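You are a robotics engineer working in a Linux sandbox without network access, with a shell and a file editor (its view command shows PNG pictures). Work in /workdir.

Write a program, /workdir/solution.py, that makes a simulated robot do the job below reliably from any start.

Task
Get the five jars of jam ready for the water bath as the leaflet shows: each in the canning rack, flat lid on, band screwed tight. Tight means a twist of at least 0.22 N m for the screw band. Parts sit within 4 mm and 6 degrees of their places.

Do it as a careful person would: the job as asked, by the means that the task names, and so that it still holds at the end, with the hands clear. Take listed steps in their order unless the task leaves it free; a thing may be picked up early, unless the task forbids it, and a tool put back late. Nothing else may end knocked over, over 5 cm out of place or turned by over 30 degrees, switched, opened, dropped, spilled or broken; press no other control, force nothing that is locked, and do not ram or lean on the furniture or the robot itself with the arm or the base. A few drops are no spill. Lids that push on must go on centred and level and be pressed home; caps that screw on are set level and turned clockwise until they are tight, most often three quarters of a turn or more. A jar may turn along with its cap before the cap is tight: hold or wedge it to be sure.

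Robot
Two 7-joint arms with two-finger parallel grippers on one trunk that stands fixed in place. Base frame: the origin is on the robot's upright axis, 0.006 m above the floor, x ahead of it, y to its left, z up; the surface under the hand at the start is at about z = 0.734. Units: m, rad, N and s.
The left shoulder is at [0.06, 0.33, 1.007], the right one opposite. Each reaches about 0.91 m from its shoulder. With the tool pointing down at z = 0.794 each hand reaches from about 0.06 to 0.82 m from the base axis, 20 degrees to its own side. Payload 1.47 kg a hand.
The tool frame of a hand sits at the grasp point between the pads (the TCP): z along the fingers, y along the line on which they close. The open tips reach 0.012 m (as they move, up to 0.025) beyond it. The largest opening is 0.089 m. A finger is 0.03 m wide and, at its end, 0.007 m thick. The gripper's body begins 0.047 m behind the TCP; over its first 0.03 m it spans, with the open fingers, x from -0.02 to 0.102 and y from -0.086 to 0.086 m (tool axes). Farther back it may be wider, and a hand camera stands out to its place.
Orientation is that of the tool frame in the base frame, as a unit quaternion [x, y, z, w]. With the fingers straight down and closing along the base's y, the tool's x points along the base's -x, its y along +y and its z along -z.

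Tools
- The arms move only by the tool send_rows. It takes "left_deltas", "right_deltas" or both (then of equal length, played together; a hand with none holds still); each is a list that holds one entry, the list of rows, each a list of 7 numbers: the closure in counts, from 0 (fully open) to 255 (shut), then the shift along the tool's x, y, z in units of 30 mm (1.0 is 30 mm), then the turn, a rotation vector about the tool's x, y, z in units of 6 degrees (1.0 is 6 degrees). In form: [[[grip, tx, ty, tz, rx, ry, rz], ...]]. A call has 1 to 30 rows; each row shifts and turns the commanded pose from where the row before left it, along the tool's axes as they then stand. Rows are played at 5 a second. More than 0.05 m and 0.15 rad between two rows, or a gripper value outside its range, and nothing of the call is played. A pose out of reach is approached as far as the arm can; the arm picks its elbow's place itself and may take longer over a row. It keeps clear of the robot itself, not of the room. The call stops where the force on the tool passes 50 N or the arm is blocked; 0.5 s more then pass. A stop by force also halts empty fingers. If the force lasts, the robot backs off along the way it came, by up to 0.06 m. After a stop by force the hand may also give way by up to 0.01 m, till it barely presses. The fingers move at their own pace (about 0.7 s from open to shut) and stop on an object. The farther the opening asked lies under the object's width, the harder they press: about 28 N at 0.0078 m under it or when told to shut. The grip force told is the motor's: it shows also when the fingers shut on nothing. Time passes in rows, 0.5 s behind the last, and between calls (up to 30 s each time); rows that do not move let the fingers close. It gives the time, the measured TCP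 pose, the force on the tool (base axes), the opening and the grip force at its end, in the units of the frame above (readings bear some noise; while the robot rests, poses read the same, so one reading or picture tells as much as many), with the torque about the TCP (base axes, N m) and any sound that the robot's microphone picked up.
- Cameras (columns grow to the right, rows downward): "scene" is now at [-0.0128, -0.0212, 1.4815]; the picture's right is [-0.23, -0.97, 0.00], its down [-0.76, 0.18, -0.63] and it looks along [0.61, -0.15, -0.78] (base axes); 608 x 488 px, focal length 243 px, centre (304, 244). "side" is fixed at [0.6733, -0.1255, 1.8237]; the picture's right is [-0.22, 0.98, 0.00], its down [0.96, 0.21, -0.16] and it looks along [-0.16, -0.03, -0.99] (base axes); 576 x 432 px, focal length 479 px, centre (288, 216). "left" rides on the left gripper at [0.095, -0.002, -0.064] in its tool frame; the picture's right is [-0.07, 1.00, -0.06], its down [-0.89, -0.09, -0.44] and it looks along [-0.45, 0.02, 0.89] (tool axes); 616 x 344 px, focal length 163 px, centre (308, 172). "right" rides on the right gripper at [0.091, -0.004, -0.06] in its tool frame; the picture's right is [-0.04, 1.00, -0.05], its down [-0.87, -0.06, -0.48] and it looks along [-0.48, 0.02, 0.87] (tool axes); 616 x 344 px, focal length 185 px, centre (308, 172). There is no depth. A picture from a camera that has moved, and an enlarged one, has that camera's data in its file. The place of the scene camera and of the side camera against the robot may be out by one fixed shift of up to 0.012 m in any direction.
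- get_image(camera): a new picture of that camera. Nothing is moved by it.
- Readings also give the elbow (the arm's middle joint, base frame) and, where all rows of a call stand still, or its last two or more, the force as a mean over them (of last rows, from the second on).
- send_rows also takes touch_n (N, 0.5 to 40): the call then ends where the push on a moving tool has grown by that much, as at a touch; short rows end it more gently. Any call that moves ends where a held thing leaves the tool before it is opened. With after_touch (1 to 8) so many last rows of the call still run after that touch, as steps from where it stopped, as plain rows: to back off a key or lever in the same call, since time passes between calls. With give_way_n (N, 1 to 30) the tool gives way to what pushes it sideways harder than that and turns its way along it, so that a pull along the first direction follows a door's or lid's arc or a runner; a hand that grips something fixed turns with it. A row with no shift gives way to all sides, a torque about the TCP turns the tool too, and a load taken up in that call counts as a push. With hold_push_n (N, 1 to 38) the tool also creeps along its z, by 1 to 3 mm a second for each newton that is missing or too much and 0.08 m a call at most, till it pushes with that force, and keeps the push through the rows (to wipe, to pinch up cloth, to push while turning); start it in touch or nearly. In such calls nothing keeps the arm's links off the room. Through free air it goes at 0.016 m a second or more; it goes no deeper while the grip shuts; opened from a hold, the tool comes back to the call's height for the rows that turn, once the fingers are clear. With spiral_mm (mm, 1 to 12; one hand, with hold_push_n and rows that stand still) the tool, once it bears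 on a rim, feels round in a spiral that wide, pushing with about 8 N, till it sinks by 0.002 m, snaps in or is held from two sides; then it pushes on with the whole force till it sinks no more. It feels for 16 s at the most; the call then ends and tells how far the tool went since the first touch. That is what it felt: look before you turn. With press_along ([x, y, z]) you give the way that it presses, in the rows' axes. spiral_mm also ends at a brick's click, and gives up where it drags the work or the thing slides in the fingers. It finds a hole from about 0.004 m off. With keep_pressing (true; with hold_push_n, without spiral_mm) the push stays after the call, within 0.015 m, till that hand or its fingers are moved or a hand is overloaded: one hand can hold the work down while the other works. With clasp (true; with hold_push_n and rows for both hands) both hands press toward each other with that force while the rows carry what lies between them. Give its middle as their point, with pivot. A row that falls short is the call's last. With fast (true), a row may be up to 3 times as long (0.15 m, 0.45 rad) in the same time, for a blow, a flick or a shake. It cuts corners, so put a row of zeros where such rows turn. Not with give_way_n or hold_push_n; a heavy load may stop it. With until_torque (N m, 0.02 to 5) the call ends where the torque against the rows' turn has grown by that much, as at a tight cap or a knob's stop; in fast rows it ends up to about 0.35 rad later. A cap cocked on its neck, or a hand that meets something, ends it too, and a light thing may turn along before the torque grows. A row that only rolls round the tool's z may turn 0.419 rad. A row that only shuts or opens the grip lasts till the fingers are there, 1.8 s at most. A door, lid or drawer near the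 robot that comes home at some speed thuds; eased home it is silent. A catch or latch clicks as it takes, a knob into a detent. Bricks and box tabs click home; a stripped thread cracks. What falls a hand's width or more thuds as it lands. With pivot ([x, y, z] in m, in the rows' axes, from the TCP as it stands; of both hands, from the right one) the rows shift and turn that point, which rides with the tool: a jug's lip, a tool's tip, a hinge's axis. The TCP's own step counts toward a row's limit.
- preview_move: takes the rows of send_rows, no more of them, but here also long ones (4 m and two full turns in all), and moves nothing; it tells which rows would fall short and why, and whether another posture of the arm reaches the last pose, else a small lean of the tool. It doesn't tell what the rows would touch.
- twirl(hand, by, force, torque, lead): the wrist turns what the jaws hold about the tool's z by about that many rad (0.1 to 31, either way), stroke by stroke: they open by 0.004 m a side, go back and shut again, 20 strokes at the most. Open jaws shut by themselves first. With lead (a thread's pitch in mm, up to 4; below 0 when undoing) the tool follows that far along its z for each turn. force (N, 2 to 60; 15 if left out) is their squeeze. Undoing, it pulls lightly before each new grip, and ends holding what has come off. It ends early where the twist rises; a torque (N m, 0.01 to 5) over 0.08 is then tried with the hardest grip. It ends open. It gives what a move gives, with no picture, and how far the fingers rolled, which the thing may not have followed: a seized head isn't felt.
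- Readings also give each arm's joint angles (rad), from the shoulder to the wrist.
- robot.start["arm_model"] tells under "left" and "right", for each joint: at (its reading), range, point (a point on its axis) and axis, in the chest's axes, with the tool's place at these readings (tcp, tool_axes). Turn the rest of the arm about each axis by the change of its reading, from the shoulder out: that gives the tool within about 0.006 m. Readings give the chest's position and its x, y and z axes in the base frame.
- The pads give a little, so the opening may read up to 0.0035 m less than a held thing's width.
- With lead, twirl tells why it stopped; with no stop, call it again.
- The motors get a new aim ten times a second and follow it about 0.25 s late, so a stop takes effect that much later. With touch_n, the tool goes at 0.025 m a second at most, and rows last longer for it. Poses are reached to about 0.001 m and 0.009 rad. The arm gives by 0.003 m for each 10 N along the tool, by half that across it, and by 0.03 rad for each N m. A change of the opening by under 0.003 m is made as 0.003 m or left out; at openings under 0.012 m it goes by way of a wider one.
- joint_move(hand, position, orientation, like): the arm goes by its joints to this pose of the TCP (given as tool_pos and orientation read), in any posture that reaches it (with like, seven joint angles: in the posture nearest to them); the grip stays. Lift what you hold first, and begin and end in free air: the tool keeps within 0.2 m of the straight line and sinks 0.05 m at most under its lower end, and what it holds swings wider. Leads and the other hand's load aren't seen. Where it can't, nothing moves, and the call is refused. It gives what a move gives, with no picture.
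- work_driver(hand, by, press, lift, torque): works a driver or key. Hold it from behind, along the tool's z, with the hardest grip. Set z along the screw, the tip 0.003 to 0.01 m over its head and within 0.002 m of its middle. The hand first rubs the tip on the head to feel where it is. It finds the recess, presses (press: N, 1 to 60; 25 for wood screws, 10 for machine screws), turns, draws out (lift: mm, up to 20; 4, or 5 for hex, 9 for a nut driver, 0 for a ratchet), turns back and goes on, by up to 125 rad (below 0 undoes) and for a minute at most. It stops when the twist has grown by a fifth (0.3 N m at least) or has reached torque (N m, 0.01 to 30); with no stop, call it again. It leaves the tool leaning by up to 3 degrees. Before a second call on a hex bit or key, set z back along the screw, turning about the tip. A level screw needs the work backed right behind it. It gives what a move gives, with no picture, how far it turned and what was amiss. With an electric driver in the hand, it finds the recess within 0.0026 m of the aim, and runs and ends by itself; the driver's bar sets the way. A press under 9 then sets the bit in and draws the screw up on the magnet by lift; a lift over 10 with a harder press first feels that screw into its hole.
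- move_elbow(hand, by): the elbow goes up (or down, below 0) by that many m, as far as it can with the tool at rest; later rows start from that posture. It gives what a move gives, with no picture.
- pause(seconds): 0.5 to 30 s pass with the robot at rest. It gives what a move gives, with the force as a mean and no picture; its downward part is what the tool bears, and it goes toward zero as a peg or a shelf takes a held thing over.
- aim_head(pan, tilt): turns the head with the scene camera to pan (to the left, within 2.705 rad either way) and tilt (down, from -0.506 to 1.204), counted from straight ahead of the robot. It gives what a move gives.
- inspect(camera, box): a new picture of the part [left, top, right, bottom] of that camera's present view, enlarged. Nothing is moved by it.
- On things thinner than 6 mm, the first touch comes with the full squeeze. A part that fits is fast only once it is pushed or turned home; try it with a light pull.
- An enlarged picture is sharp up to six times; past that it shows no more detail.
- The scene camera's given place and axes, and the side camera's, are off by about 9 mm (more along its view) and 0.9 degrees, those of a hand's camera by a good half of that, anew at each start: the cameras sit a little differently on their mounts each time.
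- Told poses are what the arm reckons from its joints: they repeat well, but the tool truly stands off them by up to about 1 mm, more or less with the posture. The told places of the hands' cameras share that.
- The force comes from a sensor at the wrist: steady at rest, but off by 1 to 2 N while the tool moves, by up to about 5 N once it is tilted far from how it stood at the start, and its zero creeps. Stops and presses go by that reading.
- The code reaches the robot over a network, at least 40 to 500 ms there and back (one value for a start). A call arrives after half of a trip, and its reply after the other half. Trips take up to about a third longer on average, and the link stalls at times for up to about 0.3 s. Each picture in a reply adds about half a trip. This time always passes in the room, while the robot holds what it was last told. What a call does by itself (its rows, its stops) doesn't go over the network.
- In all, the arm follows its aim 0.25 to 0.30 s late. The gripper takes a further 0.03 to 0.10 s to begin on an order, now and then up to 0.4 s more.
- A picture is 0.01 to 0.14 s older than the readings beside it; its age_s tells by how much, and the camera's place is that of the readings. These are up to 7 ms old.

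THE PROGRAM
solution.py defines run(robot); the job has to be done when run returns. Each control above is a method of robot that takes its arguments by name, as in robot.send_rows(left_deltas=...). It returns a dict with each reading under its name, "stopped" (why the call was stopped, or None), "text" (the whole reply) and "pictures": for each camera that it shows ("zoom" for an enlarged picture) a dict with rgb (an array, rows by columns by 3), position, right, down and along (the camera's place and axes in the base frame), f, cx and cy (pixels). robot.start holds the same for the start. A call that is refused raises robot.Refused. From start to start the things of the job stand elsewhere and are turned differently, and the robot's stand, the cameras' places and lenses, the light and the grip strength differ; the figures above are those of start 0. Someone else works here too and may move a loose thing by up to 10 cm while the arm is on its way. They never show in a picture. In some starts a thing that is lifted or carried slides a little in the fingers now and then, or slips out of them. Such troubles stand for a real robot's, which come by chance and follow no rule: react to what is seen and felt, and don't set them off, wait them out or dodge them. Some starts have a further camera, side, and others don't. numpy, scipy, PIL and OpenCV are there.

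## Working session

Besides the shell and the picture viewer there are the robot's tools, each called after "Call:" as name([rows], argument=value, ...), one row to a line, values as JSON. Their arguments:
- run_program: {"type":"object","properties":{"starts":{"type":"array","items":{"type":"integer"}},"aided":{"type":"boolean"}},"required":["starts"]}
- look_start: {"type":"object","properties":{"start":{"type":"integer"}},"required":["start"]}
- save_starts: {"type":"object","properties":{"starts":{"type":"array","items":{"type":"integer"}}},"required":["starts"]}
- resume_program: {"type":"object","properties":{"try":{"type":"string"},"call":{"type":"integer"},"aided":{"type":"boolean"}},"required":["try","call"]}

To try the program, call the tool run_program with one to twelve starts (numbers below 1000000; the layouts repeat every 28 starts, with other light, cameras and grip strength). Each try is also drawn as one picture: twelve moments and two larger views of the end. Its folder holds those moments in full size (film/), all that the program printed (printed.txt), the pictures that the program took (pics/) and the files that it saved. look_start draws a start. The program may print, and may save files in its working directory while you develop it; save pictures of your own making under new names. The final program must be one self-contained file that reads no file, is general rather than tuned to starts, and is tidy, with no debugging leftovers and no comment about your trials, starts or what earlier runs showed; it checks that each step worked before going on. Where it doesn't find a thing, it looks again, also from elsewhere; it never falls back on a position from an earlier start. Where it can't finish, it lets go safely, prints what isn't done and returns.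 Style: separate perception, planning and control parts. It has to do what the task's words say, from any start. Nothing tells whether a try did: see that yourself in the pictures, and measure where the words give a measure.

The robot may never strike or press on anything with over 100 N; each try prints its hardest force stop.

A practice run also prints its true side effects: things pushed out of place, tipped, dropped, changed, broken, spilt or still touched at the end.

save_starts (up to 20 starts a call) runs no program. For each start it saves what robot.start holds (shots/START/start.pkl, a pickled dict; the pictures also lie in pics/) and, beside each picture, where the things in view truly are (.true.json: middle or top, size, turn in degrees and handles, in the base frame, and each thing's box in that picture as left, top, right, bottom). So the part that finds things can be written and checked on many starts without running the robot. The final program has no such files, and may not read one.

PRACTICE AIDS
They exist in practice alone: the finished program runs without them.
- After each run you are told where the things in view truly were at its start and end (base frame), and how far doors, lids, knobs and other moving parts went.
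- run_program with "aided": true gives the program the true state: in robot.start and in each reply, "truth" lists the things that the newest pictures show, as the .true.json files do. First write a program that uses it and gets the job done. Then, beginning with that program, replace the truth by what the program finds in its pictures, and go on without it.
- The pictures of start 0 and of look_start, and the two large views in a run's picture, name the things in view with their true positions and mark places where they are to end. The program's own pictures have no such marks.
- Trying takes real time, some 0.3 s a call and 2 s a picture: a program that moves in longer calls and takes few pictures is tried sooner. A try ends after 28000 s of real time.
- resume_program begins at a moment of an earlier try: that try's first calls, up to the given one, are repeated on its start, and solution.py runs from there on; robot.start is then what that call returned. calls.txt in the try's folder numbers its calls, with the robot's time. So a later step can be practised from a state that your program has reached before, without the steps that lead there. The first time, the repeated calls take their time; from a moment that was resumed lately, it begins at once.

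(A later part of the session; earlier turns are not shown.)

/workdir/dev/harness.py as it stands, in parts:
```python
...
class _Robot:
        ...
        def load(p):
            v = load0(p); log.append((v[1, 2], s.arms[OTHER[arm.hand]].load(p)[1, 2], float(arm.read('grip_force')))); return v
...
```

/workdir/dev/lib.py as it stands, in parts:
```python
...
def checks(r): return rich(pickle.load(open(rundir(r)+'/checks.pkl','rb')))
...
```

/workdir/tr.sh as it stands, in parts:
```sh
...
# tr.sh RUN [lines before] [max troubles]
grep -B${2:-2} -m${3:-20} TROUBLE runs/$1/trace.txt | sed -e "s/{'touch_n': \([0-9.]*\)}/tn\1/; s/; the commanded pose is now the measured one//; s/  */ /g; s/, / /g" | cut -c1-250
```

```bash
cd /workdir && cp -r src src_021; for r in runs/021*; do echo "== $r"; grep -E "TROUBLE|REFUSED" $r/trace.txt | cut -c1-150; done; cat dev/strokes.py; python dev/strokes.py 021 | cut -c1-200
```

```text
== runs/021_start0
== runs/021_start1
== runs/021_start12
== runs/021_start13
== runs/021_start14
!! TROUBLE #139 stopped in row 5 (right hand): the held thing left the tool; the commanded pose is now the measured one
== runs/021_start16
!! TROUBLE #221 stopped in row 5 (right hand): the held thing left the tool; the commanded pose is now the measured one
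== runs/021_start17
== runs/021_start3
!! TROUBLE #161 the rack isn't where it was
== runs/021_start37
== runs/021_start4
!! TROUBLE #156 the jar isn't where it should be
== runs/021_start6
!! TROUBLE #81 stopped in row 6 (left hand): the held thing left the tool; the commanded pose is now the measured one
   REFUSED #530 bring>travel>go it found no way there; nothing moved [0.35, 0.93, 0.06, 0.84, 0.2, 1.23, 2.07]
== runs/021_start8
import sys,re,glob
for r in sys.argv[1:]:
  for d in sorted(glob.glob(f'/workdir/runs/{r}*')):
    out=[]
    for l in open(d+'/trace.txt'):
        if 'STROKE' not in l: continue
        l=l.replace('np.float64','')
        m=re.search(r'\(+([-\d.nan]+)\)?, \(?([-\d.nan]+)\)+\s*$',l)
        b,rel=(float(m[1]),float(m[2])) if m else (0,0)
        if 'start' in l: out.append('|'); b0,r0=b,rel; continue
        t=[float(x) for x in l.split('|')[0].split()[1:]]
        w=lambda x:(x+180)%360-180
        out.append('%s:%.0f/%+.0f'%(','.join('%d'%round(x*100) for x in t),w(b0-b),w(rel-r0))); b0,r0=b,rel
    print(d.split('/')[-1][4:],*out)
start0 | 41,30,45:7/+0 35,38,42:16/+0 | 32,16,39:9/+7 38,45,43:16/+0 | 20,50,45:10/+0 49,46,46:16/+1 | 45,30,46:4/+1 31,40,43:16/+7 | 24,40,36:8/+0 44,39,42:16/+0
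start1 | 30,32,34:17/+1 33,19,26:16/-1 5,27,26:10/+1 38,29,33:16/+5 | 12,41,37:10/+0 36,34,27:16/-1 | 39,34,34:16/+0 30,31,12:5/+0 | 30,28,31:17/+0 11,36,35:7/+1 | 31,29,32:13/+0 37,40,30:16/+0
start12 | 32,37,21:7/-1 32,37,38:16/+1 | 30,13,40:1/+0 30,36,21:6/+5 | 33,39,35:17/+6 38,38,27:9/+0 | 17,38,26:7/+1 40,36,29:8/-1 43,42,47:14/+0 | 15,35,43:6/-1 37,35,41:17/+1
start13 | 35,38,37:16/+0 35,21,36:4/+0 | 39,37,38:15/+0 39,36,36:17/+1 | 11,43,45:8/+0 43,42,38:10/+0 | 9,19,34:16/+0 33,36,42:16/+0 14,37,35:8/+0 | 39,37,34:17/+2 34,17,40:3/-1
start14 | 13,4,0:17/+17 3,3,12:16/+16 21,14,16:17/+5 18,18,17:16/+0 18,22,16:9/+1 34,32,36:17/+0 31,19,35:16/+0 | 8,4,15:16/+16 43,42,42:17/+2 28,24,44:4/+0 40,44,21:17/+1 | 43,41,43:15/+0 45,45,43:16
start16 | 33,19,53:5/+0 34,42,44:16/+6 | 41,40,43:15/+1 20,38,44:11/+6 | 17,43,48:16/+7 45,43,36:10/+1 | 50,47,26:8/+1 52,53,43:15/+0 | 15,9,20:17/+17 40,20,47:5/+2 41,44,32:8/+0
start17 | 34,31,33:17/+5 37,34,28:16/+0 | 43,45,38:16/+0 39,38,35:16/+0 | 31,36,38:16/+6 13,40,44:9/+1 | 35,27,29:11/+1 16,21,25:17/+0 13,17,11:8/+0 24,24,21:17/+0 29,34,23:16/+0 15,32,31:11/+1 28,30,
start3 | 24,33,27:16/+0 19,29,28:7/+0 31,26,23:16/+4 17,30,33:6/+0 31,31,30:16/+0 | 35,30,31:16/+0 28,23,7:6/+5 34,40,34:16/+1 | 23,38,35:6/+0 34,22,38:17/+0 | 31,35,32:17/+7 38,27,10:5/+0 35,13,13:17
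start37 | -2,13,27:16/+15 39,20,25:14/+1 12,34,28:17/+1 28,13,40:5/+0 18,14,12:17/+0 19,6,11:7/+0 25,17,15:18/+1 | 18,11,3:16/+16 1,4,27:15/+15 23,18,20:17/+1 22,40,36:16/+0 21,35,35:6/+0 | 16,46,39:1
start4 | 36,34,35:16/+1 25,32,28:9/+5 26,34,36:14/+2 | 27,41,34:10/+9 42,48,45:10/+1 | 29,22,32:6/+6 37,28,19:3/+2 42,51,40:9/+1 16,51,48:9/+0 | 16,32,40:10/+7 34,27,26:1/+1 37,27,19:1/+0 33,26,19:2/+
start6 | 33,23,5:5/+5 38,38,32:15/+0 27,20,41:5/+0 35,17,33:1/+0 | 42,42,36:15/-1 16,32,45:6/+1 | 35,24,38:1/+0 34,23,30:0/+0 | 47,48,47:17/+1 34,14,43:0/-1 | 42,45,38:14/+0 37,27,18:2/+0 43,43,43:16/
start8 | 24,42,15:12/+0 35,38,41:16/+5 34,35,35:16/+0 | 46,45,49:13/+0 58,54,49:16/+1 | 48,42,48:15/+1 51,47,46:16/+0 | 25,40,40:8/+0 43,51,40:17/+1 | 35,50,42:16/+7 19,42,14:11/+0 32,43,15:17/+0
```

View /workdir/runs/021_start37/film.png

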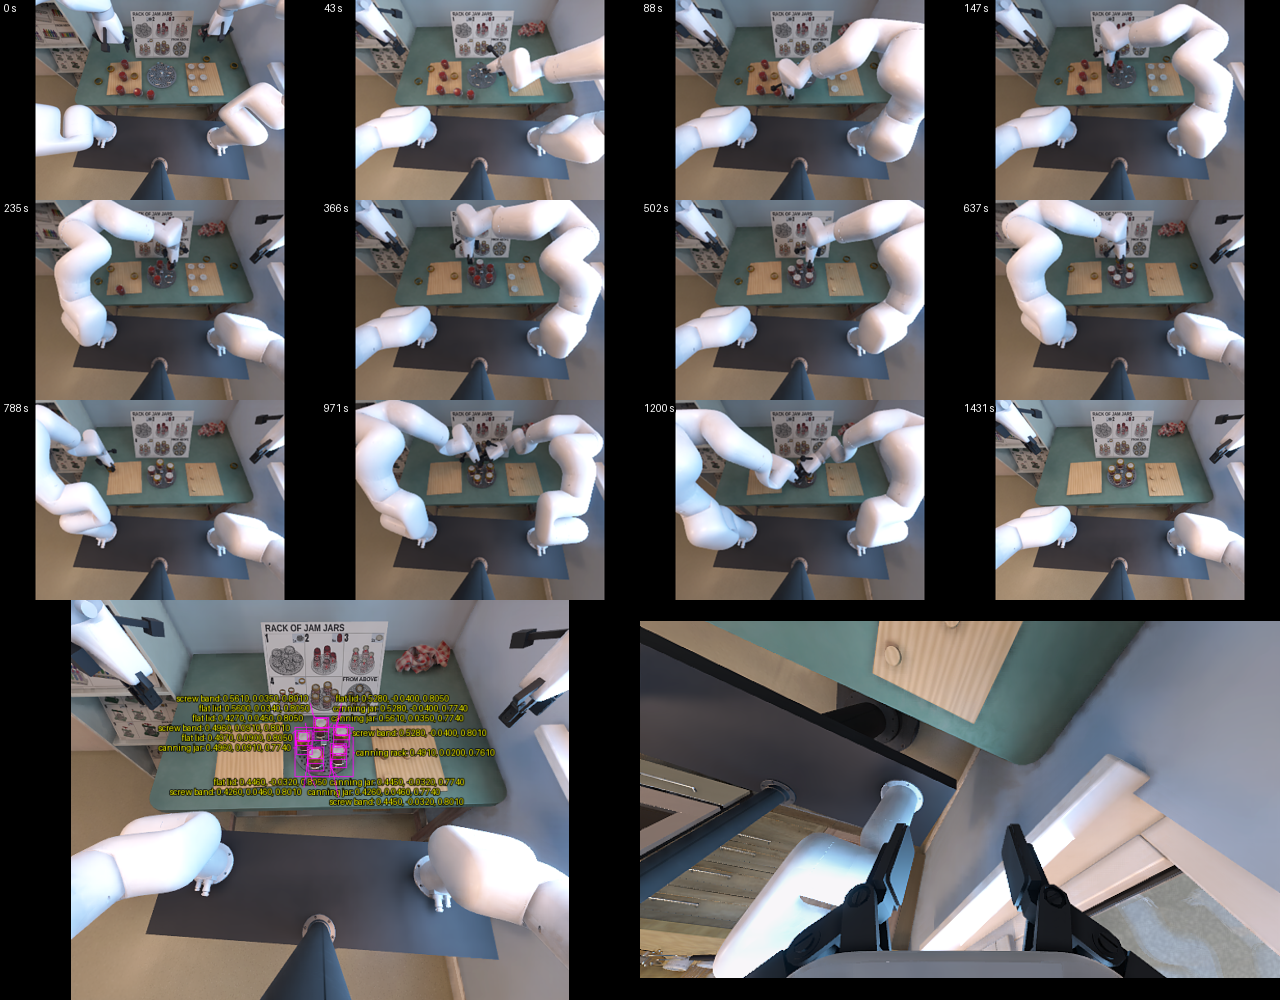

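```bash
cd /workdir && cat > dev/steps.py <<'E'
import sys,re,glob
for r in sys.argv[1:]:
  for d in sorted(glob.glob(f'/workdir/runs/{r}*')):
    out=[]
    for l in open(d+'/trace.txt'):
        if 'STROKE' not in l: continue
        l=l.replace('np.float64','')
        m=re.search(r'\(+([-\d.nan]+)\)?, \(?([-\d.nan]+)\)+\s*$',l)
        b,rel=(float(m[1]),float(m[2])) if m else (0,0)
        if 'start' in l: out.append('|'); b0,r0=b,rel; continue
        t=[float(x) for x in l.split('|')[0].split()[1:]]
        w=lambda x:(x+180)%360-180
        out.append('%d:%.0f'%(max(t)*100,w(rel-r0)))
    print(d.split('/')[-1][2:].replace('start',''),*out)
E
python dev/steps.py 017 018 021 | cut -c1-330; cat dev/x_torque.py; python - <<'E'
import pickle
C=pickle.load(open('/workdir/runs/021_start0/checks.pkl','rb'))
for t in C[-1]['truth'][:20]:
    if 'band' in t['name'] or 'jar' in t['name']: print(t); 
E
```

```text
7_3
8_0 | 47:0 51:8 | 42:7 51:8 | 48:-1 46:7
8_10 | 44:6 43:13 | 45:4 49:4 | 54:1 51:0 | 47:1 41:1
8_11 | 20:5 36:6 36:6 | 47:0 41:0 | 50:1 46:1 53:1 | 45:0 46:0 | 37:0 45:0
8_12
8_13 | | 39:0 48:1 | 47:1 23:0 43:1 46:8 | 51:4 42:5 | 39:7 43:7 36:7 37:7
8_15 | 44:0 48:-1 | 40:1 46:7 | 51:0 45:1 | 46:-1 45:0 44:0 | 26:-1 39:0 37:0 45:0
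8_2 | 41:8 53:10 | 59:1 53:0 | 22:6 18:7 12:6 32:6 35:7 | 57:0 54:0
8_5 | 39:0 46:0 | 39:6 37:5 | 41:5 45:6 | 50:0 41:1 42:6 | 52:-1 49:0
8_6 | 50:0 47:0 | 52:-1 33:3 39:5 37:5 53:6 | 49:0 43:1 42:1 | 49:0 32:1
8_7 | 48:0 51:-1 | 50:0 48:0 | 51:0 47:0 | 49:0 46:0 | 49:0 50:1
8_8 | 19:0 20:-1 21:5 41:5 38:6 | 48:0 51:0 | 48:0 51:0 | 56:0 49:0
8_9 | 19:1 37:2 33:7 38:7 36:7 | 19:-1 39:-1 30:0 42:7 | 38:1 38:1 42:1 | 39:0 46:0 26:6 39:7 | 37:0 40:1
1_0 | 45:0 42:0 | 39:7 45:7 | 50:0 49:1 | 46:1 43:8 | 40:0 44:0
1_1 | 34:1 33:0 27:1 38:6 | 41:0 36:-1 | 39:0 31:0 | 31:0 36:1 | 32:0 40:0
1_12 | 37:-1 38:0 | 40:0 36:5 | 39:6 38:6 | 38:1 40:0 47:0 | 43:-1 41:0
1_13 | 38:0 36:0 | 39:0 39:1 | 45:0 43:0 | 34:0 42:0 37:0 | 39:2 40:1
1_14 | 13:17 12:33 21:38 18:38 22:39 36:39 35:39 | 15:16 43:18 44:18 44:19 | 43:0 45:0 | 50:0 40:0 | 52:8 52:8 52:9
1_16 | 53:0 44:6 | 43:1 44:7 | 48:7 45:8 | 50:1 53:1 | 20:17 47:19 44:19
1_17 | 34:5 37:5 | 45:0 39:0 | 38:6 44:7 | 35:1 25:1 17:1 24:1 34:1 32:2 30:1 | 43:0 47:0
1_3 | 33:0 28:0 31:4 33:4 31:4 | 35:0 28:5 40:6 | 38:0 38:0 | 35:7 38:7 35:8 18:8 32:8 28:8 27:9 | 28:1 37:1 32:6
1_37 | 27:15 39:16 34:17 40:17 18:17 19:17 25:18 | 18:16 27:31 23:32 40:32 35:32 | 46:4 37:4 | 11:17 35:21 42:21 | 2:17 35:33 43:33 43:33 41:34
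1_4 | 36:1 32:6 36:8 | 41:9 48:10 | 32:6 37:8 51:9 51:9 | 40:7 34:8 37:8 33:8 42:8 | 48:0 42:0
1_6 | 33:5 38:5 41:5 35:5 | 42:-1 45:0 | 38:0 34:0 | 48:1 43:0 | 45:0 37:0 43:0
1_8 | 42:0 41:5 35:5 | 49:0 57:1 | 48:1 51:1 | 40:0 51:1 | 50:7 42:7 43:7

COUNT_DO = 2
def _open_rings(self, kind, _o=Job.open_rings):
    return _o(self, kind) if sum(kind in r for r in self.rings) < COUNT_DO else []
Job.open_rings = _open_rings
def _rel(self, arm, band, tag):
    rep = arm.robot.inspect(camera=arm.hand, box=[150, 60, 470, 340])
    o = []
    for k in ('screw band', 'flat lid', 'canning jar'):
        ts = [t for t in rep['truth'] if t['name'] == k]
        o.append(min(ts, key=lambda t: level_distance(t['centre'], band.top))['yaw'] if ts else np.nan)
    _p('   REL', tag, o, 'rel', (o[2] - o[0]) % 360, 'lid', (o[2] - o[1]) % 360)
def _twist(self, arm, band, grip):
    _rel(self, arm, band, 'start')
    for way, n in [(1, 3), (1, 3), (-1, 12), (-1, 3), (1, 3)]:
        start = grip if way > 0 else grip.swung(band.top, -TWIST_STROKE)
        arm.settle(start)
        slack = arm.load(band.top)
        arm.grip(0.0)
        tw = [(arm.load(band.top) - slack)[1, 2]]
        for i in range(n):
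            arm.swing(band.top, way * (0.1 if n == 3 else 0.0125), 0.025, rest=0)
            tw.append((arm.load(band.top) - slack)[1, 2])
        arm.grip(2 * band.radius + SNUG)
        _rel(self, arm, band, 'way %d %s' % (way, ' '.join('%.2f' % t for t in tw)))
    return 0.3
Job.twist = _twist
{'name': 'canning jar', 'centre': [0.544, -0.244, 0.773], 'size': [0.055, 0.055, 0.065], 'yaw': -65.0, 'tilt': 0, 'foot_top_z': [0.74, 0.805]}
{'name': 'canning jar', 'centre': [0.624, -0.266, 0.773], 'size': [0.055, 0.055, 0.065], 'yaw': 70.0, 'tilt': 0, 'foot_top_z': [0.74, 0.805]}
{'name': 'canning jar', 'centre': [0.619, -0.13, 0.773], 'size': [0.055, 0.055, 0.065], 'yaw': 144.0, 'tilt': 0, 'foot_top_z': [0.74, 0.805]}
{'name': 'canning jar', 'centre': [0.539, -0.16, 0.773], 'size': [0.055, 0.055, 0.065], 'yaw': -159.0, 'tilt': 0, 'foot_top_z': [0.74, 0.805]}
{'name': 'canning jar', 'centre': [0.672, -0.196, 0.773], 'size': [0.055, 0.055, 0.065], 'yaw': 172.0, 'tilt': 0, 'foot_top_z': [0.74, 0.805]}
{'name': 'screw band', 'centre': [0.539, -0.16, 0.801], 'size': [0.056, 0.056, 0.015], 'yaw': 78.0, 'tilt': 0, 'foot_top_z': [0.793, 0.808]}
{'name': 'screw band', 'centre': [0.619, -0.13, 0.801], 'size': [0.056, 0.056, 0.015], 'yaw': -67.0, 'tilt': 0, 'foot_top_z': [0.793, 0.808]}
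{'name': 'screw band', 'centre': [0.672, -0.196, 0.801], 'size': [0.056, 0.056, 0.015], 'yaw': 18.0, 'tilt': 0, 'foot_top_z': [0.793, 0.808]}
{'name': 'screw band', 'centre': [0.624, -0.266, 0.801], 'size': [0.056, 0.056, 0.015], 'yaw': 27.0, 'tilt': 0, 'foot_top_z': [0.793, 0.808]}
{'name': 'screw band', 'centre': [0.544, -0.244, 0.801], 'size': [0.056, 0.056, 0.015], 'yaw': 150.0, 'tilt': 0, 'foot_top_z': [0.793, 0.808]}
```

```bash
cd /workdir && grep -H REL runs/01[4-7]*/trace.txt | sed 's/runs.//; s/trace.txt//' | cut -c1-200; for s in 0 1; do grep "screw>swing" runs/021_start$s/trace.txt | sed -e "s/{.*}//; s/ R \[.*//; s/  */ /g" | cut -c1-120; done
```

```text
016_start3/:   REL start [-13.0, -177.0, -172.0] rel 201.0 lid 5.0
016_start4/:   REL start [-4.0, 51.0, 166.0] rel 170.0 lid 115.0
016_start4/:   REL open 0.012 way 1 lim 0.20 stop True rest -0.03 [-5.0, 51.0, 165.0] rel 170.0 lid 114.0
016_start4/:   REL open 0.012 way 1 lim 0.24 stop True rest -0.02 [-6.0, 51.0, 165.0] rel 171.0 lid 114.0
016_start4/:   REL open 0.012 way 1 lim 0.28 stop True rest -0.01 [-13.0, 50.0, 164.0] rel 177.0 lid 114.0
016_start4/:   REL open 0.012 way 1 lim 0.32 stop True rest -0.09 [-13.0, 50.0, 164.0] rel 177.0 lid 114.0
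016_start4/:   REL open 0.012 way 1 lim 0.36 stop True rest 0.03 [-16.0, 48.0, 162.0] rel 178.0 lid 114.0
016_start4/:   REL open 0.012 way 1 lim 0.40 stop False rest 0.28 [-30.0, 34.0, 149.0] rel 179.0 lid 115.0
016_start4/:   REL open 0.012 way -1 lim 0.15 stop True rest 0.21 [-30.0, 34.0, 149.0] rel 179.0 lid 115.0
016_start4/:   REL open 0.012 way -1 lim 0.20 stop True rest 0.15 [-30.0, 34.0, 149.0] rel 179.0 lid 115.0
016_start4/:   REL open 0.012 way -1 lim 0.24 stop True rest 0.14 [-30.0, 34.0, 149.0] rel 179.0 lid 115.0
016_start4/:   REL open 0.012 way -1 lim 0.28 stop True rest 0.16 [-31.0, 34.0, 148.0] rel 179.0 lid 114.0
016_start4/:   REL open 0.012 way -1 lim 0.32 stop True rest 0.05 [-30.0, 34.0, 149.0] rel 179.0 lid 115.0
016_start5/:   REL start [57.0, -161.0, 134.0] rel 77.0 lid 295.0
016_start5/:   REL open 0.012 way 1 lim 0.20 stop True rest -0.24 [57.0, -160.0, 134.0] rel 77.0 lid 294.0
016_start5/:   REL open 0.012 way 1 lim 0.24 stop True rest -0.11 [56.0, -161.0, 133.0] rel 77.0 lid 294.0
016_start5/:   REL open 0.012 way 1 lim 0.28 stop True rest -0.02 [55.0, -161.0, 133.0] rel 78.0 lid 294.0
016_start5/:   REL open 0.012 way 1 lim 0.32 stop False rest 0.29 [50.0, -164.0, 130.0] rel 80.0 lid 294.0
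016_start5/:   REL open 0.012 way 1 lim 0.36 stop True rest -0.02 [47.0, -167.0, 127.0] rel 80.0 lid 294.0
016_start5/:   REL open 0.012 way 1 lim 0.40 stop False rest 0.34 [30.0, 176.0, 111.0] rel 81.0 lid 295.0
016_start5/:   REL open 0.012 way -1 lim 0.15 stop True rest 0.15 [30.0, 176.0, 111.0] rel 81.0 lid 295.0
016_start5/:   REL open 0.012 way -1 lim 0.20 stop True rest 0.26 [29.0, 175.0, 110.0] rel 81.0 lid 295.0
016_start5/:   REL open 0.012 way -1 lim 0.24 stop True rest 0.27 [29.0, 175.0, 109.0] rel 80.0 lid 294.0
016_start5/:   REL open 0.012 way -1 lim 0.28 stop False rest -0.14 [45.0, 175.0, 110.0] rel 65.0 lid 295.0
016_start5/:   REL open 0.012 way -1 lim 0.32 stop False rest -0.11 [59.0, 175.0, 110.0] rel 51.0 lid 295.0
016_start5/:   REL start [49.0, -34.0, -31.0] rel 280.0 lid 3.0
016_start5/:   REL open 0.019 way 1 lim 0.20 stop True rest -0.09 [49.0, -34.0, -32.0] rel 279.0 lid 2.0
016_start5/:   REL open 0.019 way 1 lim 0.24 stop True rest -0.12 [49.0, -35.0, -32.0] rel 279.0 lid 3.0
016_start5/:   REL open 0.019 way 1 lim 0.28 stop True rest -0.03 [46.0, -35.0, -32.0] rel 282.0 lid 3.0
016_start5/:   REL open 0.019 way 1 lim 0.32 stop True rest -0.06 [44.0, -35.0, -32.0] rel 284.0 lid 3.0
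016_start5/:   REL open 0.019 way 1 lim 0.36 stop True rest -0.25 [44.0, -35.0, -32.0] rel 284.0 lid 3.0
016_start5/:   REL open 0.019 way 1 lim 0.40 stop True rest -0.09 [43.0, -35.0, -32.0] rel 285.0 lid 3.0
016_start5/:   REL open 0.019 way -1 lim 0.15 stop True rest 0.03 [44.0, -34.0, -31.0] rel 285.0 lid 3.0
016_start5/:   REL open 0.019 way -1 lim 0.20 stop True rest 0.09 [45.0, -34.0, -31.0] rel 284.0 lid 3.0
016_start5/:   REL open 0.019 way -1 lim 0.24 stop True rest 0.07 [46.0, -33.0, -30.0] rel 284.0 lid 3.0
016_start5/:   REL open 0.019 way -1 lim 0.28 stop True rest 0.12 [47.0, -33.0, -30.0] rel 283.0 lid 3.0
016_start5/:   REL open 0.019 way -1 lim 0.32 stop False rest -0.02 [64.0, -33.0, -30.0] rel 266.0 lid 3.0
017_start3/:   REL start [-13.0, -176.0, -172.0] rel 201.0 lid 4.0
017_start3/:   REL way 1 0.05 0.22 0.07 0.40 [-17.0, -180.0, -175.0] rel 202.0 lid 5.0
017_start3/:   REL way 1 0.05 0.33 0.36 0.34 [-33.0, 164.0, 169.0] rel 202.0 lid 5.0
017_start3/:   REL way -1 0.06 -0.03 -0.12 -0.19 -0.18 -0.16 -0.02 -0.01 -0.01 -0.01 -0.06 -0.14 -0.14 [-30.0, 166.0, 171.0] rel 201.0 lid 5.0
017_start3/:   REL way -1 0.03 0.00 -0.01 0.01 [-22.0, 167.0, 172.0] rel 194.0 lid 5.0
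017_start3/:   REL way 1 0.01 0.04 0.32 0.25 [-38.0, 158.0, 163.0] rel 201.0 lid 5.0
017_start3/:   REL start [161.0, 1.0, -64.0] rel 135.0 lid 295.0
017_start3/:   REL way 1 0.01 0.29 0.22 0.16 [144.0, -11.0, -76.0] rel 140.0 lid 295.0
017_start3/:   REL way 1 0.01 0.07 0.08 0.25 [138.0, -17.0, -82.0] rel 140.0 lid 295.0
017_start3/:   REL way -1 -0.01 -0.20 -0.15 -0.09 -0.03 -0.04 -0.04 -0.02 -0.03 -0.02 -0.02 -0.03 -0.03 [147.0, -10.0, -90.0] rel 123.0 lid 280.0
017_start3/:   REL way -1 -0.00 -0.01 0.00 0.02 [164.0, -10.0, -90.0] rel 106.0 lid 280.0
017_start3/:   REL way 1 0.02 0.02 0.01 -0.01 [147.0, -11.0, -90.0] rel 123.0 lid 281.0
#340 t564 r screw>swing 30 [0.6719, -0.1992, 0.8204] F [-4.1, 1.4, 4.6] T [-0.04, 0.02, 0.04]
#341 t566 r screw>swing 9 [0.6683, -0.1986, 0.8196] F [-1.8, 0.9, 4.3] T [-0.13, -0.06, 0.02]
#351 t589 r screw>swing 28 [0.6692, -0.196, 0.8164] F [-2.1, -0.5, 6.6] T [-0.09, 0.11, 0.05]
#380 t648 r screw>swing 30 [0.543, -0.2463, 0.8119] F [-0.3, -0.2, 5.6] T [-0.02, 0.14, 0.02]
#381 t650 r screw>swing 9 [0.5422, -0.2456, 0.8112] F [-1.6, -0.1, 5.2] T [0.02, 0.01, 0.02]
#391 t674 r screw>swing 28 [0.5431, -0.2445, 0.8169] F [-1.2, 0.8, 7.7] T [-0.12, -0.02, 0.04]
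#416 t726 r screw>swing 30 [0.625, -0.2683, 0.8189] F [-3.3, 1.2, 5.4] T [-0.17, 0.02, 0.03]
#417 t728 r screw>swing 9 [0.6244, -0.2678, 0.8181] F [-3.7, 0.8, 5.1] T [-0.14, 0.0, 0.02]
#428 t752 r screw>swing 27 [0.625, -0.2666, 0.8167] F [-4.6, 2.5, 5.0] T [-0.14, 0.05, 0.05]
#456 t807 r screw>swing 30 [0.6137, -0.1299, 0.8208] F [-0.3, 0.5, 5.4] T [-0.13, -0.12, 0.01]
#457 t809 r screw>swing 8 [0.6173, -0.1294, 0.8203] F [-0.1, 1.3, 6.2] T [-0.23, -0.09, 0.01]
#468 t834 r screw>swing 30 [0.6172, -0.1316, 0.8171] F [-0.2, -0.9, 6.6] T [-0.18, 0.11, 0.04]
#469 t836 r screw>swing 4 [0.6168, -0.1312, 0.8171] F [-1.0, -0.2, 5.4] T [-0.17, 0.07, 0.04]
#494 t892 l screw>swing 30 [0.538, -0.1618, 0.8194] F [-0.1, -0.1, 5.0] T [-0.07, -0.2, 0.02]
#495 t895 l screw>swing 9 [0.5383, -0.1621, 0.8189] F [0.0, -0.2, 6.1] T [-0.06, -0.15, 0.02]
#505 t919 l screw>swing 30 [0.5388, -0.1632, 0.8166] F [-2.1, 2.1, 4.8] T [-0.01, -0.06, 0.04]
#506 t921 l screw>swing 6 [0.5386, -0.163, 0.8166] F [-2.2, 3.1, 5.1] T [-0.06, -0.08, 0.04]
#348 t569 l screw>swing 30 [0.6139, 0.103, 0.8325] F [-1.5, 0.8, 6.8] T [0.08, 0.14, 0.06]
#349 t572 l screw>swing 8 [0.6135, 0.1033, 0.832] F [-1.4, 0.4, 5.1] T [0.07, -0.09, 0.05]
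#359 t595 l screw>swing 30 [0.6143, 0.1038, 0.8285] F [-2.4, 1.4, 6.3] T [0.01, 0.11, 0.05]
#360 t598 l screw>swing 9 [0.6149, 0.1032, 0.8277] F [-0.2, 0.4, 4.4] T [0.01, 0.05, 0.05]
#370 t618 l screw>swing 11 [0.6142, 0.1034, 0.8284] F [-2.7, 1.7, 5.1] T [-0.01, 0.05, 0.06]
#398 t672 l screw>swing 30 [0.536, -0.0067, 0.8323] F [-0.1, 0.3, 5.3] T [-0.02, 0.02, 0.03]
#399 t675 l screw>swing 9 [0.5359, -0.007, 0.8312] F [0.8, 0.4, 4.9] T [0.03, -0.05, 0.06]
#409 t699 l screw>swing 30 [0.5355, -0.0085, 0.8277] F [0.2, -0.6, 6.2] T [0.01, 0.19, 0.06]
#410 t702 l screw>swing 9 [0.5357, -0.0077, 0.8272] F [-1.5, 0.3, 5.6] T [0.09, 0.08, 0.05]
#420 t721 l screw>swing 11 [0.5366, -0.0081, 0.8282] F [0.2, 0.2, 4.5] T [0.0, 0.05, 0.05]
#448 t780 l screw>swing 30 [0.6639, 0.0372, 0.8314] F [-0.4, 0.0, 5.6] T [-0.01, 0.09, 0.05]
#449 t782 l screw>swing 9 [0.6643, 0.0362, 0.8305] F [-0.7, -0.1, 6.0] T [0.01, -0.05, 0.06]
#459 t806 l screw>swing 30 [0.6641, 0.0363, 0.83] F [-0.8, 0.2, 5.9] T [0.04, 0.1, 0.06]
#460 t809 l screw>swing 9 [0.6648, 0.0371, 0.8292] F [0.3, 2.0, 5.7] T [0.0, 0.03, 0.07]
#470 t828 l screw>swing 11 [0.6643, 0.0376, 0.8283] F [-0.9, 1.1, 4.4] T [0.04, 0.08, 0.04]
#499 t884 r screw>swing 30 [0.6167, -0.0308, 0.832] F [-0.6, 0.4, 6.2] T [-0.19, 0.12, 0.05]
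#500 t886 r screw>swing 8 [0.6162, -0.0308, 0.8314] F [0.2, -0.3, 4.6] T [-0.07, 0.11, 0.03]
#511 t911 r screw>swing 30 [0.6171, -0.0306, 0.829] F [-0.7, -0.5, 5.8] T [-0.24, 0.07, 0.03]
#512 t913 r screw>swing 8 [0.6169, -0.031, 0.8283] F [-2.3, -1.0, 6.5] T [-0.01, 0.18, 0.04]
#522 t933 r screw>swing 11 [0.6174, -0.0293, 0.8278] F [-1.5, 0.7, 4.7] T [-0.08, 0.03, 0.05]
#552 t986 r screw>swing 30 [0.5372, 0.0772, 0.835] F [-0.5, 1.4, 4.4] T [0.12, -0.12, 0.03]
#553 t989 r screw>swing 9 [0.5338, 0.075, 0.8343] F [0.3, 0.9, 5.2] T [-0.03, -0.05, 0.02]
#563 t1012 r screw>swing 30 [0.5362, 0.0767, 0.8286] F [-0.3, -0.5, 5.1] T [-0.04, -0.02, 0.04]
#564 t1014 r screw>swing 8 [0.535, 0.077, 0.828] F [-1.2, -0.3, 5.5] T [0.0, -0.12, 0.04]
#575 t1035 r screw>swing 11 [0.5359, 0.078, 0.8278] F [-2.4, -1.3, 6.3] T [0.02, 0.06, 0.04]
```

```bash
cd /workdir && ls && wc -l src/*.py && cat mk.sh && cat src/0_common.py src/1_views.py
```

```text
__pycache__
dev
ln.sh
m.py
mk.sh
mont.py
pics
runs
shots
solution.py
src
src_018
src_021
start0
tab.py
tr.sh
  205 src/0_common.py
  229 src/1_views.py
  264 src/2_parts.py
  341 src/3_model.py
  164 src/4_control.py
  505 src/5_job.py
 1708 total
#!/bin/bash
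# mk.sh [final | TRY CALL [TRY CALL ...]]
cd /workdir
if [ "$1" = final ]; then cat src/*.py > solution.py; else
( cat src/*.py; [ -n "$EXTRA" ] && cat $EXTRA; echo "RESUMES='$*'.split()"; cat dev/harness.py ) > solution.py; fi
python -m py_compile solution.py; wc -l solution.py
"""Get five jars of jam ready for the water bath.

The steps follow the leaflet: every jar into a ring of the rack, a flat lid on
every jar, then a band screwed tight on every jar. For the final twist one hand
holds the lid down, so that the jar cannot turn along, while the other turns.

Parts of the file: geometry, perception, planning, control, the job.
"""
from dataclasses import dataclass, replace
from itertools import chain, product

import cv2
import numpy as np
from scipy import ndimage
from scipy.optimize import least_squares, linear_sum_assignment
from scipy.spatial import cKDTree
from scipy.spatial.transform import Rotation

# =============================================================================
# Geometry
# =============================================================================

HANDS = ("left", "right")
SIDE = {"left": 1.0, "right": -1.0}
OTHER = {"left": "right", "right": "left"}
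X, Y, UP = np.eye(3)
COUNT = 5

# Shapes of the kit in m. All share one scale factor, measured on the rack.
PLATE_RADIUS = 0.1095
PLATE_THICKNESS = 0.007
HOLE_RADII = 0.0231 + 0.01385 * np.arange(6)
HOLES_PER_CIRCLE = 30
HOLE_PHASE = np.radians(-3.0)
RING_CIRCLE = 0.0714
RING_RADIUS = 0.032
RING_HEIGHT = 0.028
KNOB_RADIUS = 0.011
KNOB_HEIGHT = 0.045
BOARD_THICKNESS = 0.008
PEG_HEIGHT = 0.0115
LEAFLET_LEAN = 0.5
LEAFLET_SIZE = (0.42, 0.31)
RADIUS = {"jar": 0.0273, "lid": 0.0247, "band": 0.0278}
HEIGHT = {"jar": 0.0645, "lid": 0.0039, "band": 0.0147}
JAR_PROFILE = [(0.025, 0.0), (0.0273, 0.014), (0.0273, 0.04)]
LID_RECESS = 0.0015

TRUNK_RADIUS = 0.19
PAD_HALF_WIDTH = 0.016
TURN_STEP = 0.14
CARRY_HEIGHT = 0.17
HOVER = 0.03
PRESS_OPENING = 0.018
TWIST_STROKE = 0.3


class Mishap(Exception):
    """A step didn't work out as planned."""


class NoWay(Mishap):
    """A hand can't get to where it was to go."""


def unit(vector):
    return np.asarray(vector, float) / max(np.linalg.norm(vector), 1e-12)


def wrap(angle):
    return (angle + np.pi) % (2 * np.pi) - np.pi


def azimuth(vector):
    return np.arctan2(vector[1], vector[0])


def heading(angle):
    """Level unit vectors for one or more azimuths."""
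    return np.stack([np.cos(angle), np.sin(angle), np.zeros_like(angle)], -1)


def turn(vectors):
    """Rotation matrices for one or more rotation vectors."""
    vectors = np.asarray(vectors, float)
    if vectors.ndim == 1:
        return cv2.Rodrigues(vectors)[0]
    return Rotation.from_rotvec(vectors.reshape(-1, 3)).as_matrix().reshape(*vectors.shape, 3)


def rotvec(matrices):
    return Rotation.from_matrix(matrices.reshape(-1, 3, 3)).as_rotvec().reshape(matrices.shape[:-1])


def about(axis, angles):
    return turn(np.multiply.outer(angles, axis))


def tilt_to(axis):
    """The shortest rotation that takes the vertical to the axis."""
    normal = np.array([-axis[1], axis[0], 0.0])
    angle = np.arctan2(np.linalg.norm(normal), axis[2])
    return turn(unit(normal if normal.any() else X) * angle)


def level_distance(a, b):
    return float(np.hypot(a[0] - b[0], a[1] - b[1]))


@dataclass
class Pose:
    """A frame, or an array of frames: the origin p, and the axes as the columns of R."""
    p: np.ndarray
    R: np.ndarray

    def __post_init__(self):
        shape = np.broadcast_shapes(np.shape(self.p), self.R.shape[:-1])
        self.p, self.R = np.broadcast_to(self.p, shape), np.broadcast_to(self.R, shape + (3,))

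    def __getitem__(self, index):
        return Pose(self.p[index], self.R[index])

    def __len__(self):
        return len(self.p)

    def __matmul__(self, other):
        return Pose(self.p + (self.R @ other.p[..., None])[..., 0], self.R @ other.R)

    @classmethod
    def join(cls, poses):
        return cls(np.vstack([pose.p for pose in poses]), np.vstack([pose.R.reshape(-1, 3, 3) for pose in poses]))

    def inverse(self):
        back = self.R.swapaxes(-1, -2)
        return Pose(-(back @ self.p[..., None])[..., 0], back)

    def apply(self, points):
        origin = self.p if self.p.ndim == 1 or np.ndim(points) == 1 else self.p[..., None, :]
        return np.asarray(points) @ self.R.swapaxes(-1, -2) + origin

    def shifted(self, shift):
        return Pose(self.p + shift, self.R)

    def swung(self, centre, angles):
        """This frame turned about the vertical through the centre."""
        return Pose(centre, about(UP, angles)) @ self.shifted(-centre)


@dataclass(eq=False)
class Part:
    """A jar, lid or band: the middle of its top and its axis (foot to top)."""
    kind: str
    top: np.ndarray
    axis: np.ndarray
    scale: float
    score: float = 0.0
    failures: int = 0

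    @property
    def radius(self):
        return RADIUS[self.kind] * self.scale

    @property
    def height(self):
        return HEIGHT[self.kind] * self.scale

    @property
    def middle(self):
        return self.top - self.axis * self.height / 2

    @property
    def tilt(self):
        return float(np.arccos(np.clip(self.axis[2], -1.0, 1.0)))

    @property
    def frame(self):
        return Pose(self.top, tilt_to(self.axis))

    def moved(self, pose):
        return replace(self, top=pose.apply(self.top), axis=pose.R @ self.axis)


@dataclass
class Rack:
    """The rack: the middle of its plate's top and the azimuth of ring 0."""
    centre: np.ndarray
    yaw: float
    scale: float

    @property
    def table(self):
        return self.centre[2] - PLATE_THICKNESS * self.scale

    def covers(self, place):
        return level_distance(place, self.centre) < PLATE_RADIUS * self.scale

    def seat(self, ring):
        """The point of the plate under the middle of a ring."""
        return self.centre + RING_CIRCLE * self.scale * heading(self.yaw + 2 * np.pi * ring / COUNT)

    def holes(self):
        steps = np.arange(HOLES_PER_CIRCLE) + 0.5 * np.arange(len(HOLE_RADII))[:, None]
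        ways = heading(self.yaw + HOLE_PHASE + 2 * np.pi * steps / HOLES_PER_CIRCLE)
        return self.centre + self.scale * (HOLE_RADII[:, None, None] * ways).reshape(-1, 3)


# =============================================================================
# Perception: pictures
# =============================================================================

@dataclass
class View:
    """A picture with its camera: the pose's axes are right, down and along."""
    camera: str
    rgb: np.ndarray
    pose: Pose
    f: float
    centre: np.ndarray

    @classmethod
    def of(cls, camera, picture):
        axes = np.array([picture["right"], picture["down"], picture["along"]], float).T
        pose = Pose(np.array(picture["position"], float), Rotation.from_matrix(axes).as_matrix())
        centre = np.array([picture["cx"], picture["cy"]], float) - 0.5
        return cls(camera, np.ascontiguousarray(picture["rgb"]), pose, float(picture["f"]), centre)

    @property
    def size(self):
        return np.array(self.rgb.shape[1::-1])

    def corrected(self, error):
        """This view with a mounting error (shift and turn in camera axes) taken out."""
        return replace(self, pose=self.pose @ Pose(error[:3], turn(error[3:])))

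    def project(self, points):
        local = (np.asarray(points) - self.pose.p) @ self.pose.R
        return self.centre + self.f * local[..., :2] / np.maximum(local[..., 2:], 1e-3)

    def shows(self, pixels, border=2):
        return ((pixels >= border) & (pixels < self.size - 1 - border)).all(-1)

    def on_plane(self, pixels, z):
        local = (np.asarray(pixels, float) - self.centre) / self.f
        rays = local @ self.pose.R[:, :2].T + self.pose.R[:, 2]
        return self.pose.p + rays * (z - self.pose.p[2]) / np.minimum(rays[..., 2:], -1e-3)

    def pixel_size(self, point):
        return float((point - self.pose.p) @ self.pose.R[:, 2]) / self.f

    def aimed(self, point, half, step):
        """The same view turned to the point and cut to a square, one step a pixel there."""
        local = self.pose.inverse().apply(point)
        middle = int(half / step)
        aimed = View(self.camera, self.rgb, Pose(self.pose.p, self.pose.R @ tilt_to(unit(local))),
                     np.linalg.norm(local) / step, np.array([middle, middle], float))
        steps = np.arange(-middle, middle + 1) / aimed.f
        rays = np.dstack([*np.meshgrid(steps, steps), np.ones((len(steps),) * 2)])
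        blur = np.clip(0.4 * step / max(self.pixel_size(point), 1e-6), 0.3, 3.0)
        rgb = sample(cv2.GaussianBlur(self.rgb, (0, 0), blur), self.project(aimed.pose.apply(rays)))
        return replace(aimed, rgb=rgb)


class Grid:
    """A raster over the table: rows run along x, columns along y."""

    def __init__(self, centre, half, step):
        self.low = np.asarray(centre[:2], float) - half
        self.step = step
        self.shape = tuple(np.broadcast_to(np.round(2 * np.asarray(half) / step), 2).astype(int) + 1)

    def place(self, cells, z=0.0):
        xy = self.low + np.asarray(cells) * self.step
        return np.concatenate([xy, np.full(xy.shape[:-1] + (1,), z)], -1)

    def points(self, z=0.0):
        return self.place(np.stack(np.indices(self.shape), -1), z)

    def cells(self, points):
        cells = np.round((np.asarray(points)[..., :2] - self.low) / self.step).astype(int)
        cells = np.clip(cells, 0, np.array(self.shape) - 1)
        return cells[..., 0], cells[..., 1]

    def picture(self, view, z):
        """The plane at height z as if seen from above."""
        return sample(view.rgb, view.project(self.points(z)))


def sample(image, pixels):
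    """The image at an array of pixel positions (rows by columns by 2)."""
    return cv2.remap(image, np.ascontiguousarray(pixels, np.float32), None, cv2.INTER_LINEAR)


def log_colour(rgb):
    return np.log(rgb.astype(np.float32) + 12.0)


def disc(radius):
    return cv2.getStructuringElement(cv2.MORPH_ELLIPSE, (2 * int(round(radius)) + 1,) * 2)


def peaks(score, spacing, count, least):
    """Cells of the highest maxima that lie at least the spacing apart."""
    score, found = np.array(score, np.float32), []
    while len(found) < count and score.max() > least:
        row, column = np.unravel_index(score.argmax(), score.shape)
        found.append((row, column))
        cv2.circle(score, (int(column), int(row)), int(spacing), float(least) - 1.0, -1)
    return found


# =============================================================================
# Perception: the rack, which also serves to calibrate the cameras
# =============================================================================

def dark_spots(picture, step):
    grey = cv2.GaussianBlur(log_colour(picture).mean(2), (0, 0), 0.7)
    return cv2.morphologyEx(grey, cv2.MORPH_BLACKHAT, disc(0.006 / step))


def rack_candidates(view, z):
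    """Places within reach where small dark spots crowd as the plate's holes do."""
    grid = Grid((0.55, 0.0), np.array([0.35, 0.5]), 0.002)
    spots = (dark_spots(grid.picture(view, z), grid.step) > 0.25).astype(np.float32)
    plate = disc(0.1 / grid.step)
    crowd = cv2.GaussianBlur(cv2.filter2D(spots, -1, plate / plate.sum()), (0, 0), 0.006 / grid.step)
    summits = crowd * (crowd == cv2.dilate(crowd, disc(0.02 / grid.step)))
    places = [grid.place(cell, z) for cell in peaks(summits, 0.05 / grid.step, 6, 0.03)]
    return sorted(places, key=lambda place: level_distance(place, view.pose.p))


def hole_pixels(view, centre):
    """Pixel positions of all hole-like spots round the rack's supposed centre."""
    grid = Grid(centre, 0.15, 0.0006)
    spots = dark_spots(grid.picture(view, centre[2]), grid.step)
    mask = (spots > 0.35) & (spots > 0.5 * cv2.dilate(spots, disc(5)))
    _, _, stats, middles = cv2.connectedComponentsWithStats(mask.astype(np.uint8))
    area = stats[:, cv2.CC_STAT_AREA] * grid.step ** 2
    span = stats[:, [cv2.CC_STAT_WIDTH, cv2.CC_STAT_HEIGHT]].max(1) * grid.step
    keep = (area > 5e-6) & (span < 0.0145) & (area > 0.2 * span ** 2)
    return view.project(grid.place(middles[keep, ::-1], centre[2]))


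def match_pattern(view, pixels, centre, scales, reach):
    """The rack whose holes best fit the spots; its yaw is known up to one hole."""
    spots = view.on_plane(pixels, centre[2])
    spots = (spots[:, 0] + 1j * spots[:, 1]).astype(np.complex64)
    pitch = HOLE_RADII[1] - HOLE_RADII[0]
    best = (0.0, Rack(centre, 0.0, 1.0))
    for half, step in ((reach, 0.0015), (0.0015, 0.0003)):
        places = Grid(best[1].centre, half, step).points(centre[2]).reshape(-1, 3)
        offsets = spots - (places[:, :1] + 1j * places[:, 1:2]).astype(np.complex64)
        radii, phases = np.abs(offsets), np.exp(1j * HOLES_PER_CIRCLE * np.angle(offsets))
        for scale in scales:
            circles = (radii / scale - HOLE_RADII[0]) / pitch
            inside = (circles > -0.5) & (circles < len(HOLE_RADII) - 0.5)
            votes = (phases * (inside * np.cos(np.pi * circles) ** 3)).sum(1)
            top = np.abs(votes).argmax()
            if abs(votes[top]) > best[0]:
                yaw = np.angle(votes[top]) / HOLES_PER_CIRCLE - HOLE_PHASE
                best = (abs(votes[top]), Rack(places[top], float(yaw), float(scale)))
    return best[1]


def nearest_yaw(yaw, near, period):
    return near + (yaw - near + period / 2) % period - period / 2


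@dataclass
class Sighting:
    """Holes of the plate in one view: their numbers and their pixel positions."""
    view: View
    holes: np.ndarray
    pixels: np.ndarray
    rack: Rack

    def misfit(self, rack, view):
        return (view.on_plane(self.pixels, rack.centre[2]) - rack.holes()[self.holes])[:, :2]


def sight_rack(view, guess, scales=(1.0,), reach=0.02):
    """Tell the plate's holes apart in a view; None if the pattern isn't there."""
    pixels = hole_pixels(view, guess.centre)
    if len(pixels) < 15:
        return None
    rack = match_pattern(view, pixels, guess.centre, guess.scale * np.asarray(scales), reach)
    rack.yaw = nearest_yaw(rack.yaw, guess.yaw, 2 * np.pi / HOLES_PER_CIRCLE)
    model = rack.holes()[:, :2]
    spots = np.c_[view.on_plane(pixels, rack.centre[2])[:, :2], np.ones(len(pixels))]
    tree, warp = cKDTree(model), np.eye(3)[:, :2]
    for limit in (0.0025, 0.0015, 0.0009, 0.0007):
        distance, holes = tree.query(spots @ warp)
        good = distance < limit
        if good.sum() < max(15, 0.2 * len(pixels)):
            return None
        warp = np.linalg.lstsq(spots[good], model[holes[good]], rcond=None)[0]
    return Sighting(view, holes[good], pixels[good], rack)


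def calibrate(sightings, guess):
    """Solve for the rack and for each camera's mounting error together."""
    cameras = sorted({sighting.view.camera for sighting in sightings})
    spread = [np.repeat([0.012, 0.012] if camera == "scene" else [0.005, 0.008], 3) for camera in cameras]
    spread = np.concatenate(spread + [np.repeat([0.0004, 0.0012], 3)] * len(sightings))

    def unpack(x):
        rack = Rack(guess.centre + 0.01 * x[:3], guess.yaw + 0.01 * x[3], guess.scale + 0.01 * x[4])
        errors = (x[5:] * spread).reshape(-1, 6)
        return rack, dict(zip(cameras, errors)), errors[len(cameras):]

    def residuals(x):
        rack, mounts, plays = unpack(x)
        misfits = [s.misfit(rack, s.view.corrected(mounts[s.view.camera] + play)).ravel() / 0.0005
                   for s, play in zip(sightings, plays)]
        return np.concatenate(misfits + [x[5:]])

    return unpack(least_squares(residuals, np.zeros(5 + len(spread)), method="lm", xtol=1e-4).x)[:2]


def find_rings(views, rack):
    """The rack turned by whole holes so that its rings lie on edges in the views."""
    angles = np.linspace(0, 2 * np.pi, 90, endpoint=False)
    step = 2 * np.pi / HOLES_PER_CIRCLE
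    choices = [replace(rack, yaw=rack.yaw + step * k) for k in range(-3, 3)]
    scores = np.zeros(len(choices))
    for view in views:
        grey = cv2.GaussianBlur(log_colour(view.rgb).mean(2), (0, 0), 0.7)
        for k, choice in enumerate(choices):
            radii = RING_RADIUS * rack.scale + np.linspace(-0.002, 0.001, 7)
            for ring in range(COUNT):
                middle = choice.seat(ring) + UP * RING_HEIGHT * rack.scale
                across = sample(grey, view.project(middle + radii[:, None, None] * heading(angles)))
                scores[k] += np.minimum(np.ptp(across, axis=0), 0.25).mean()
    return choices[scores.argmax()]
```

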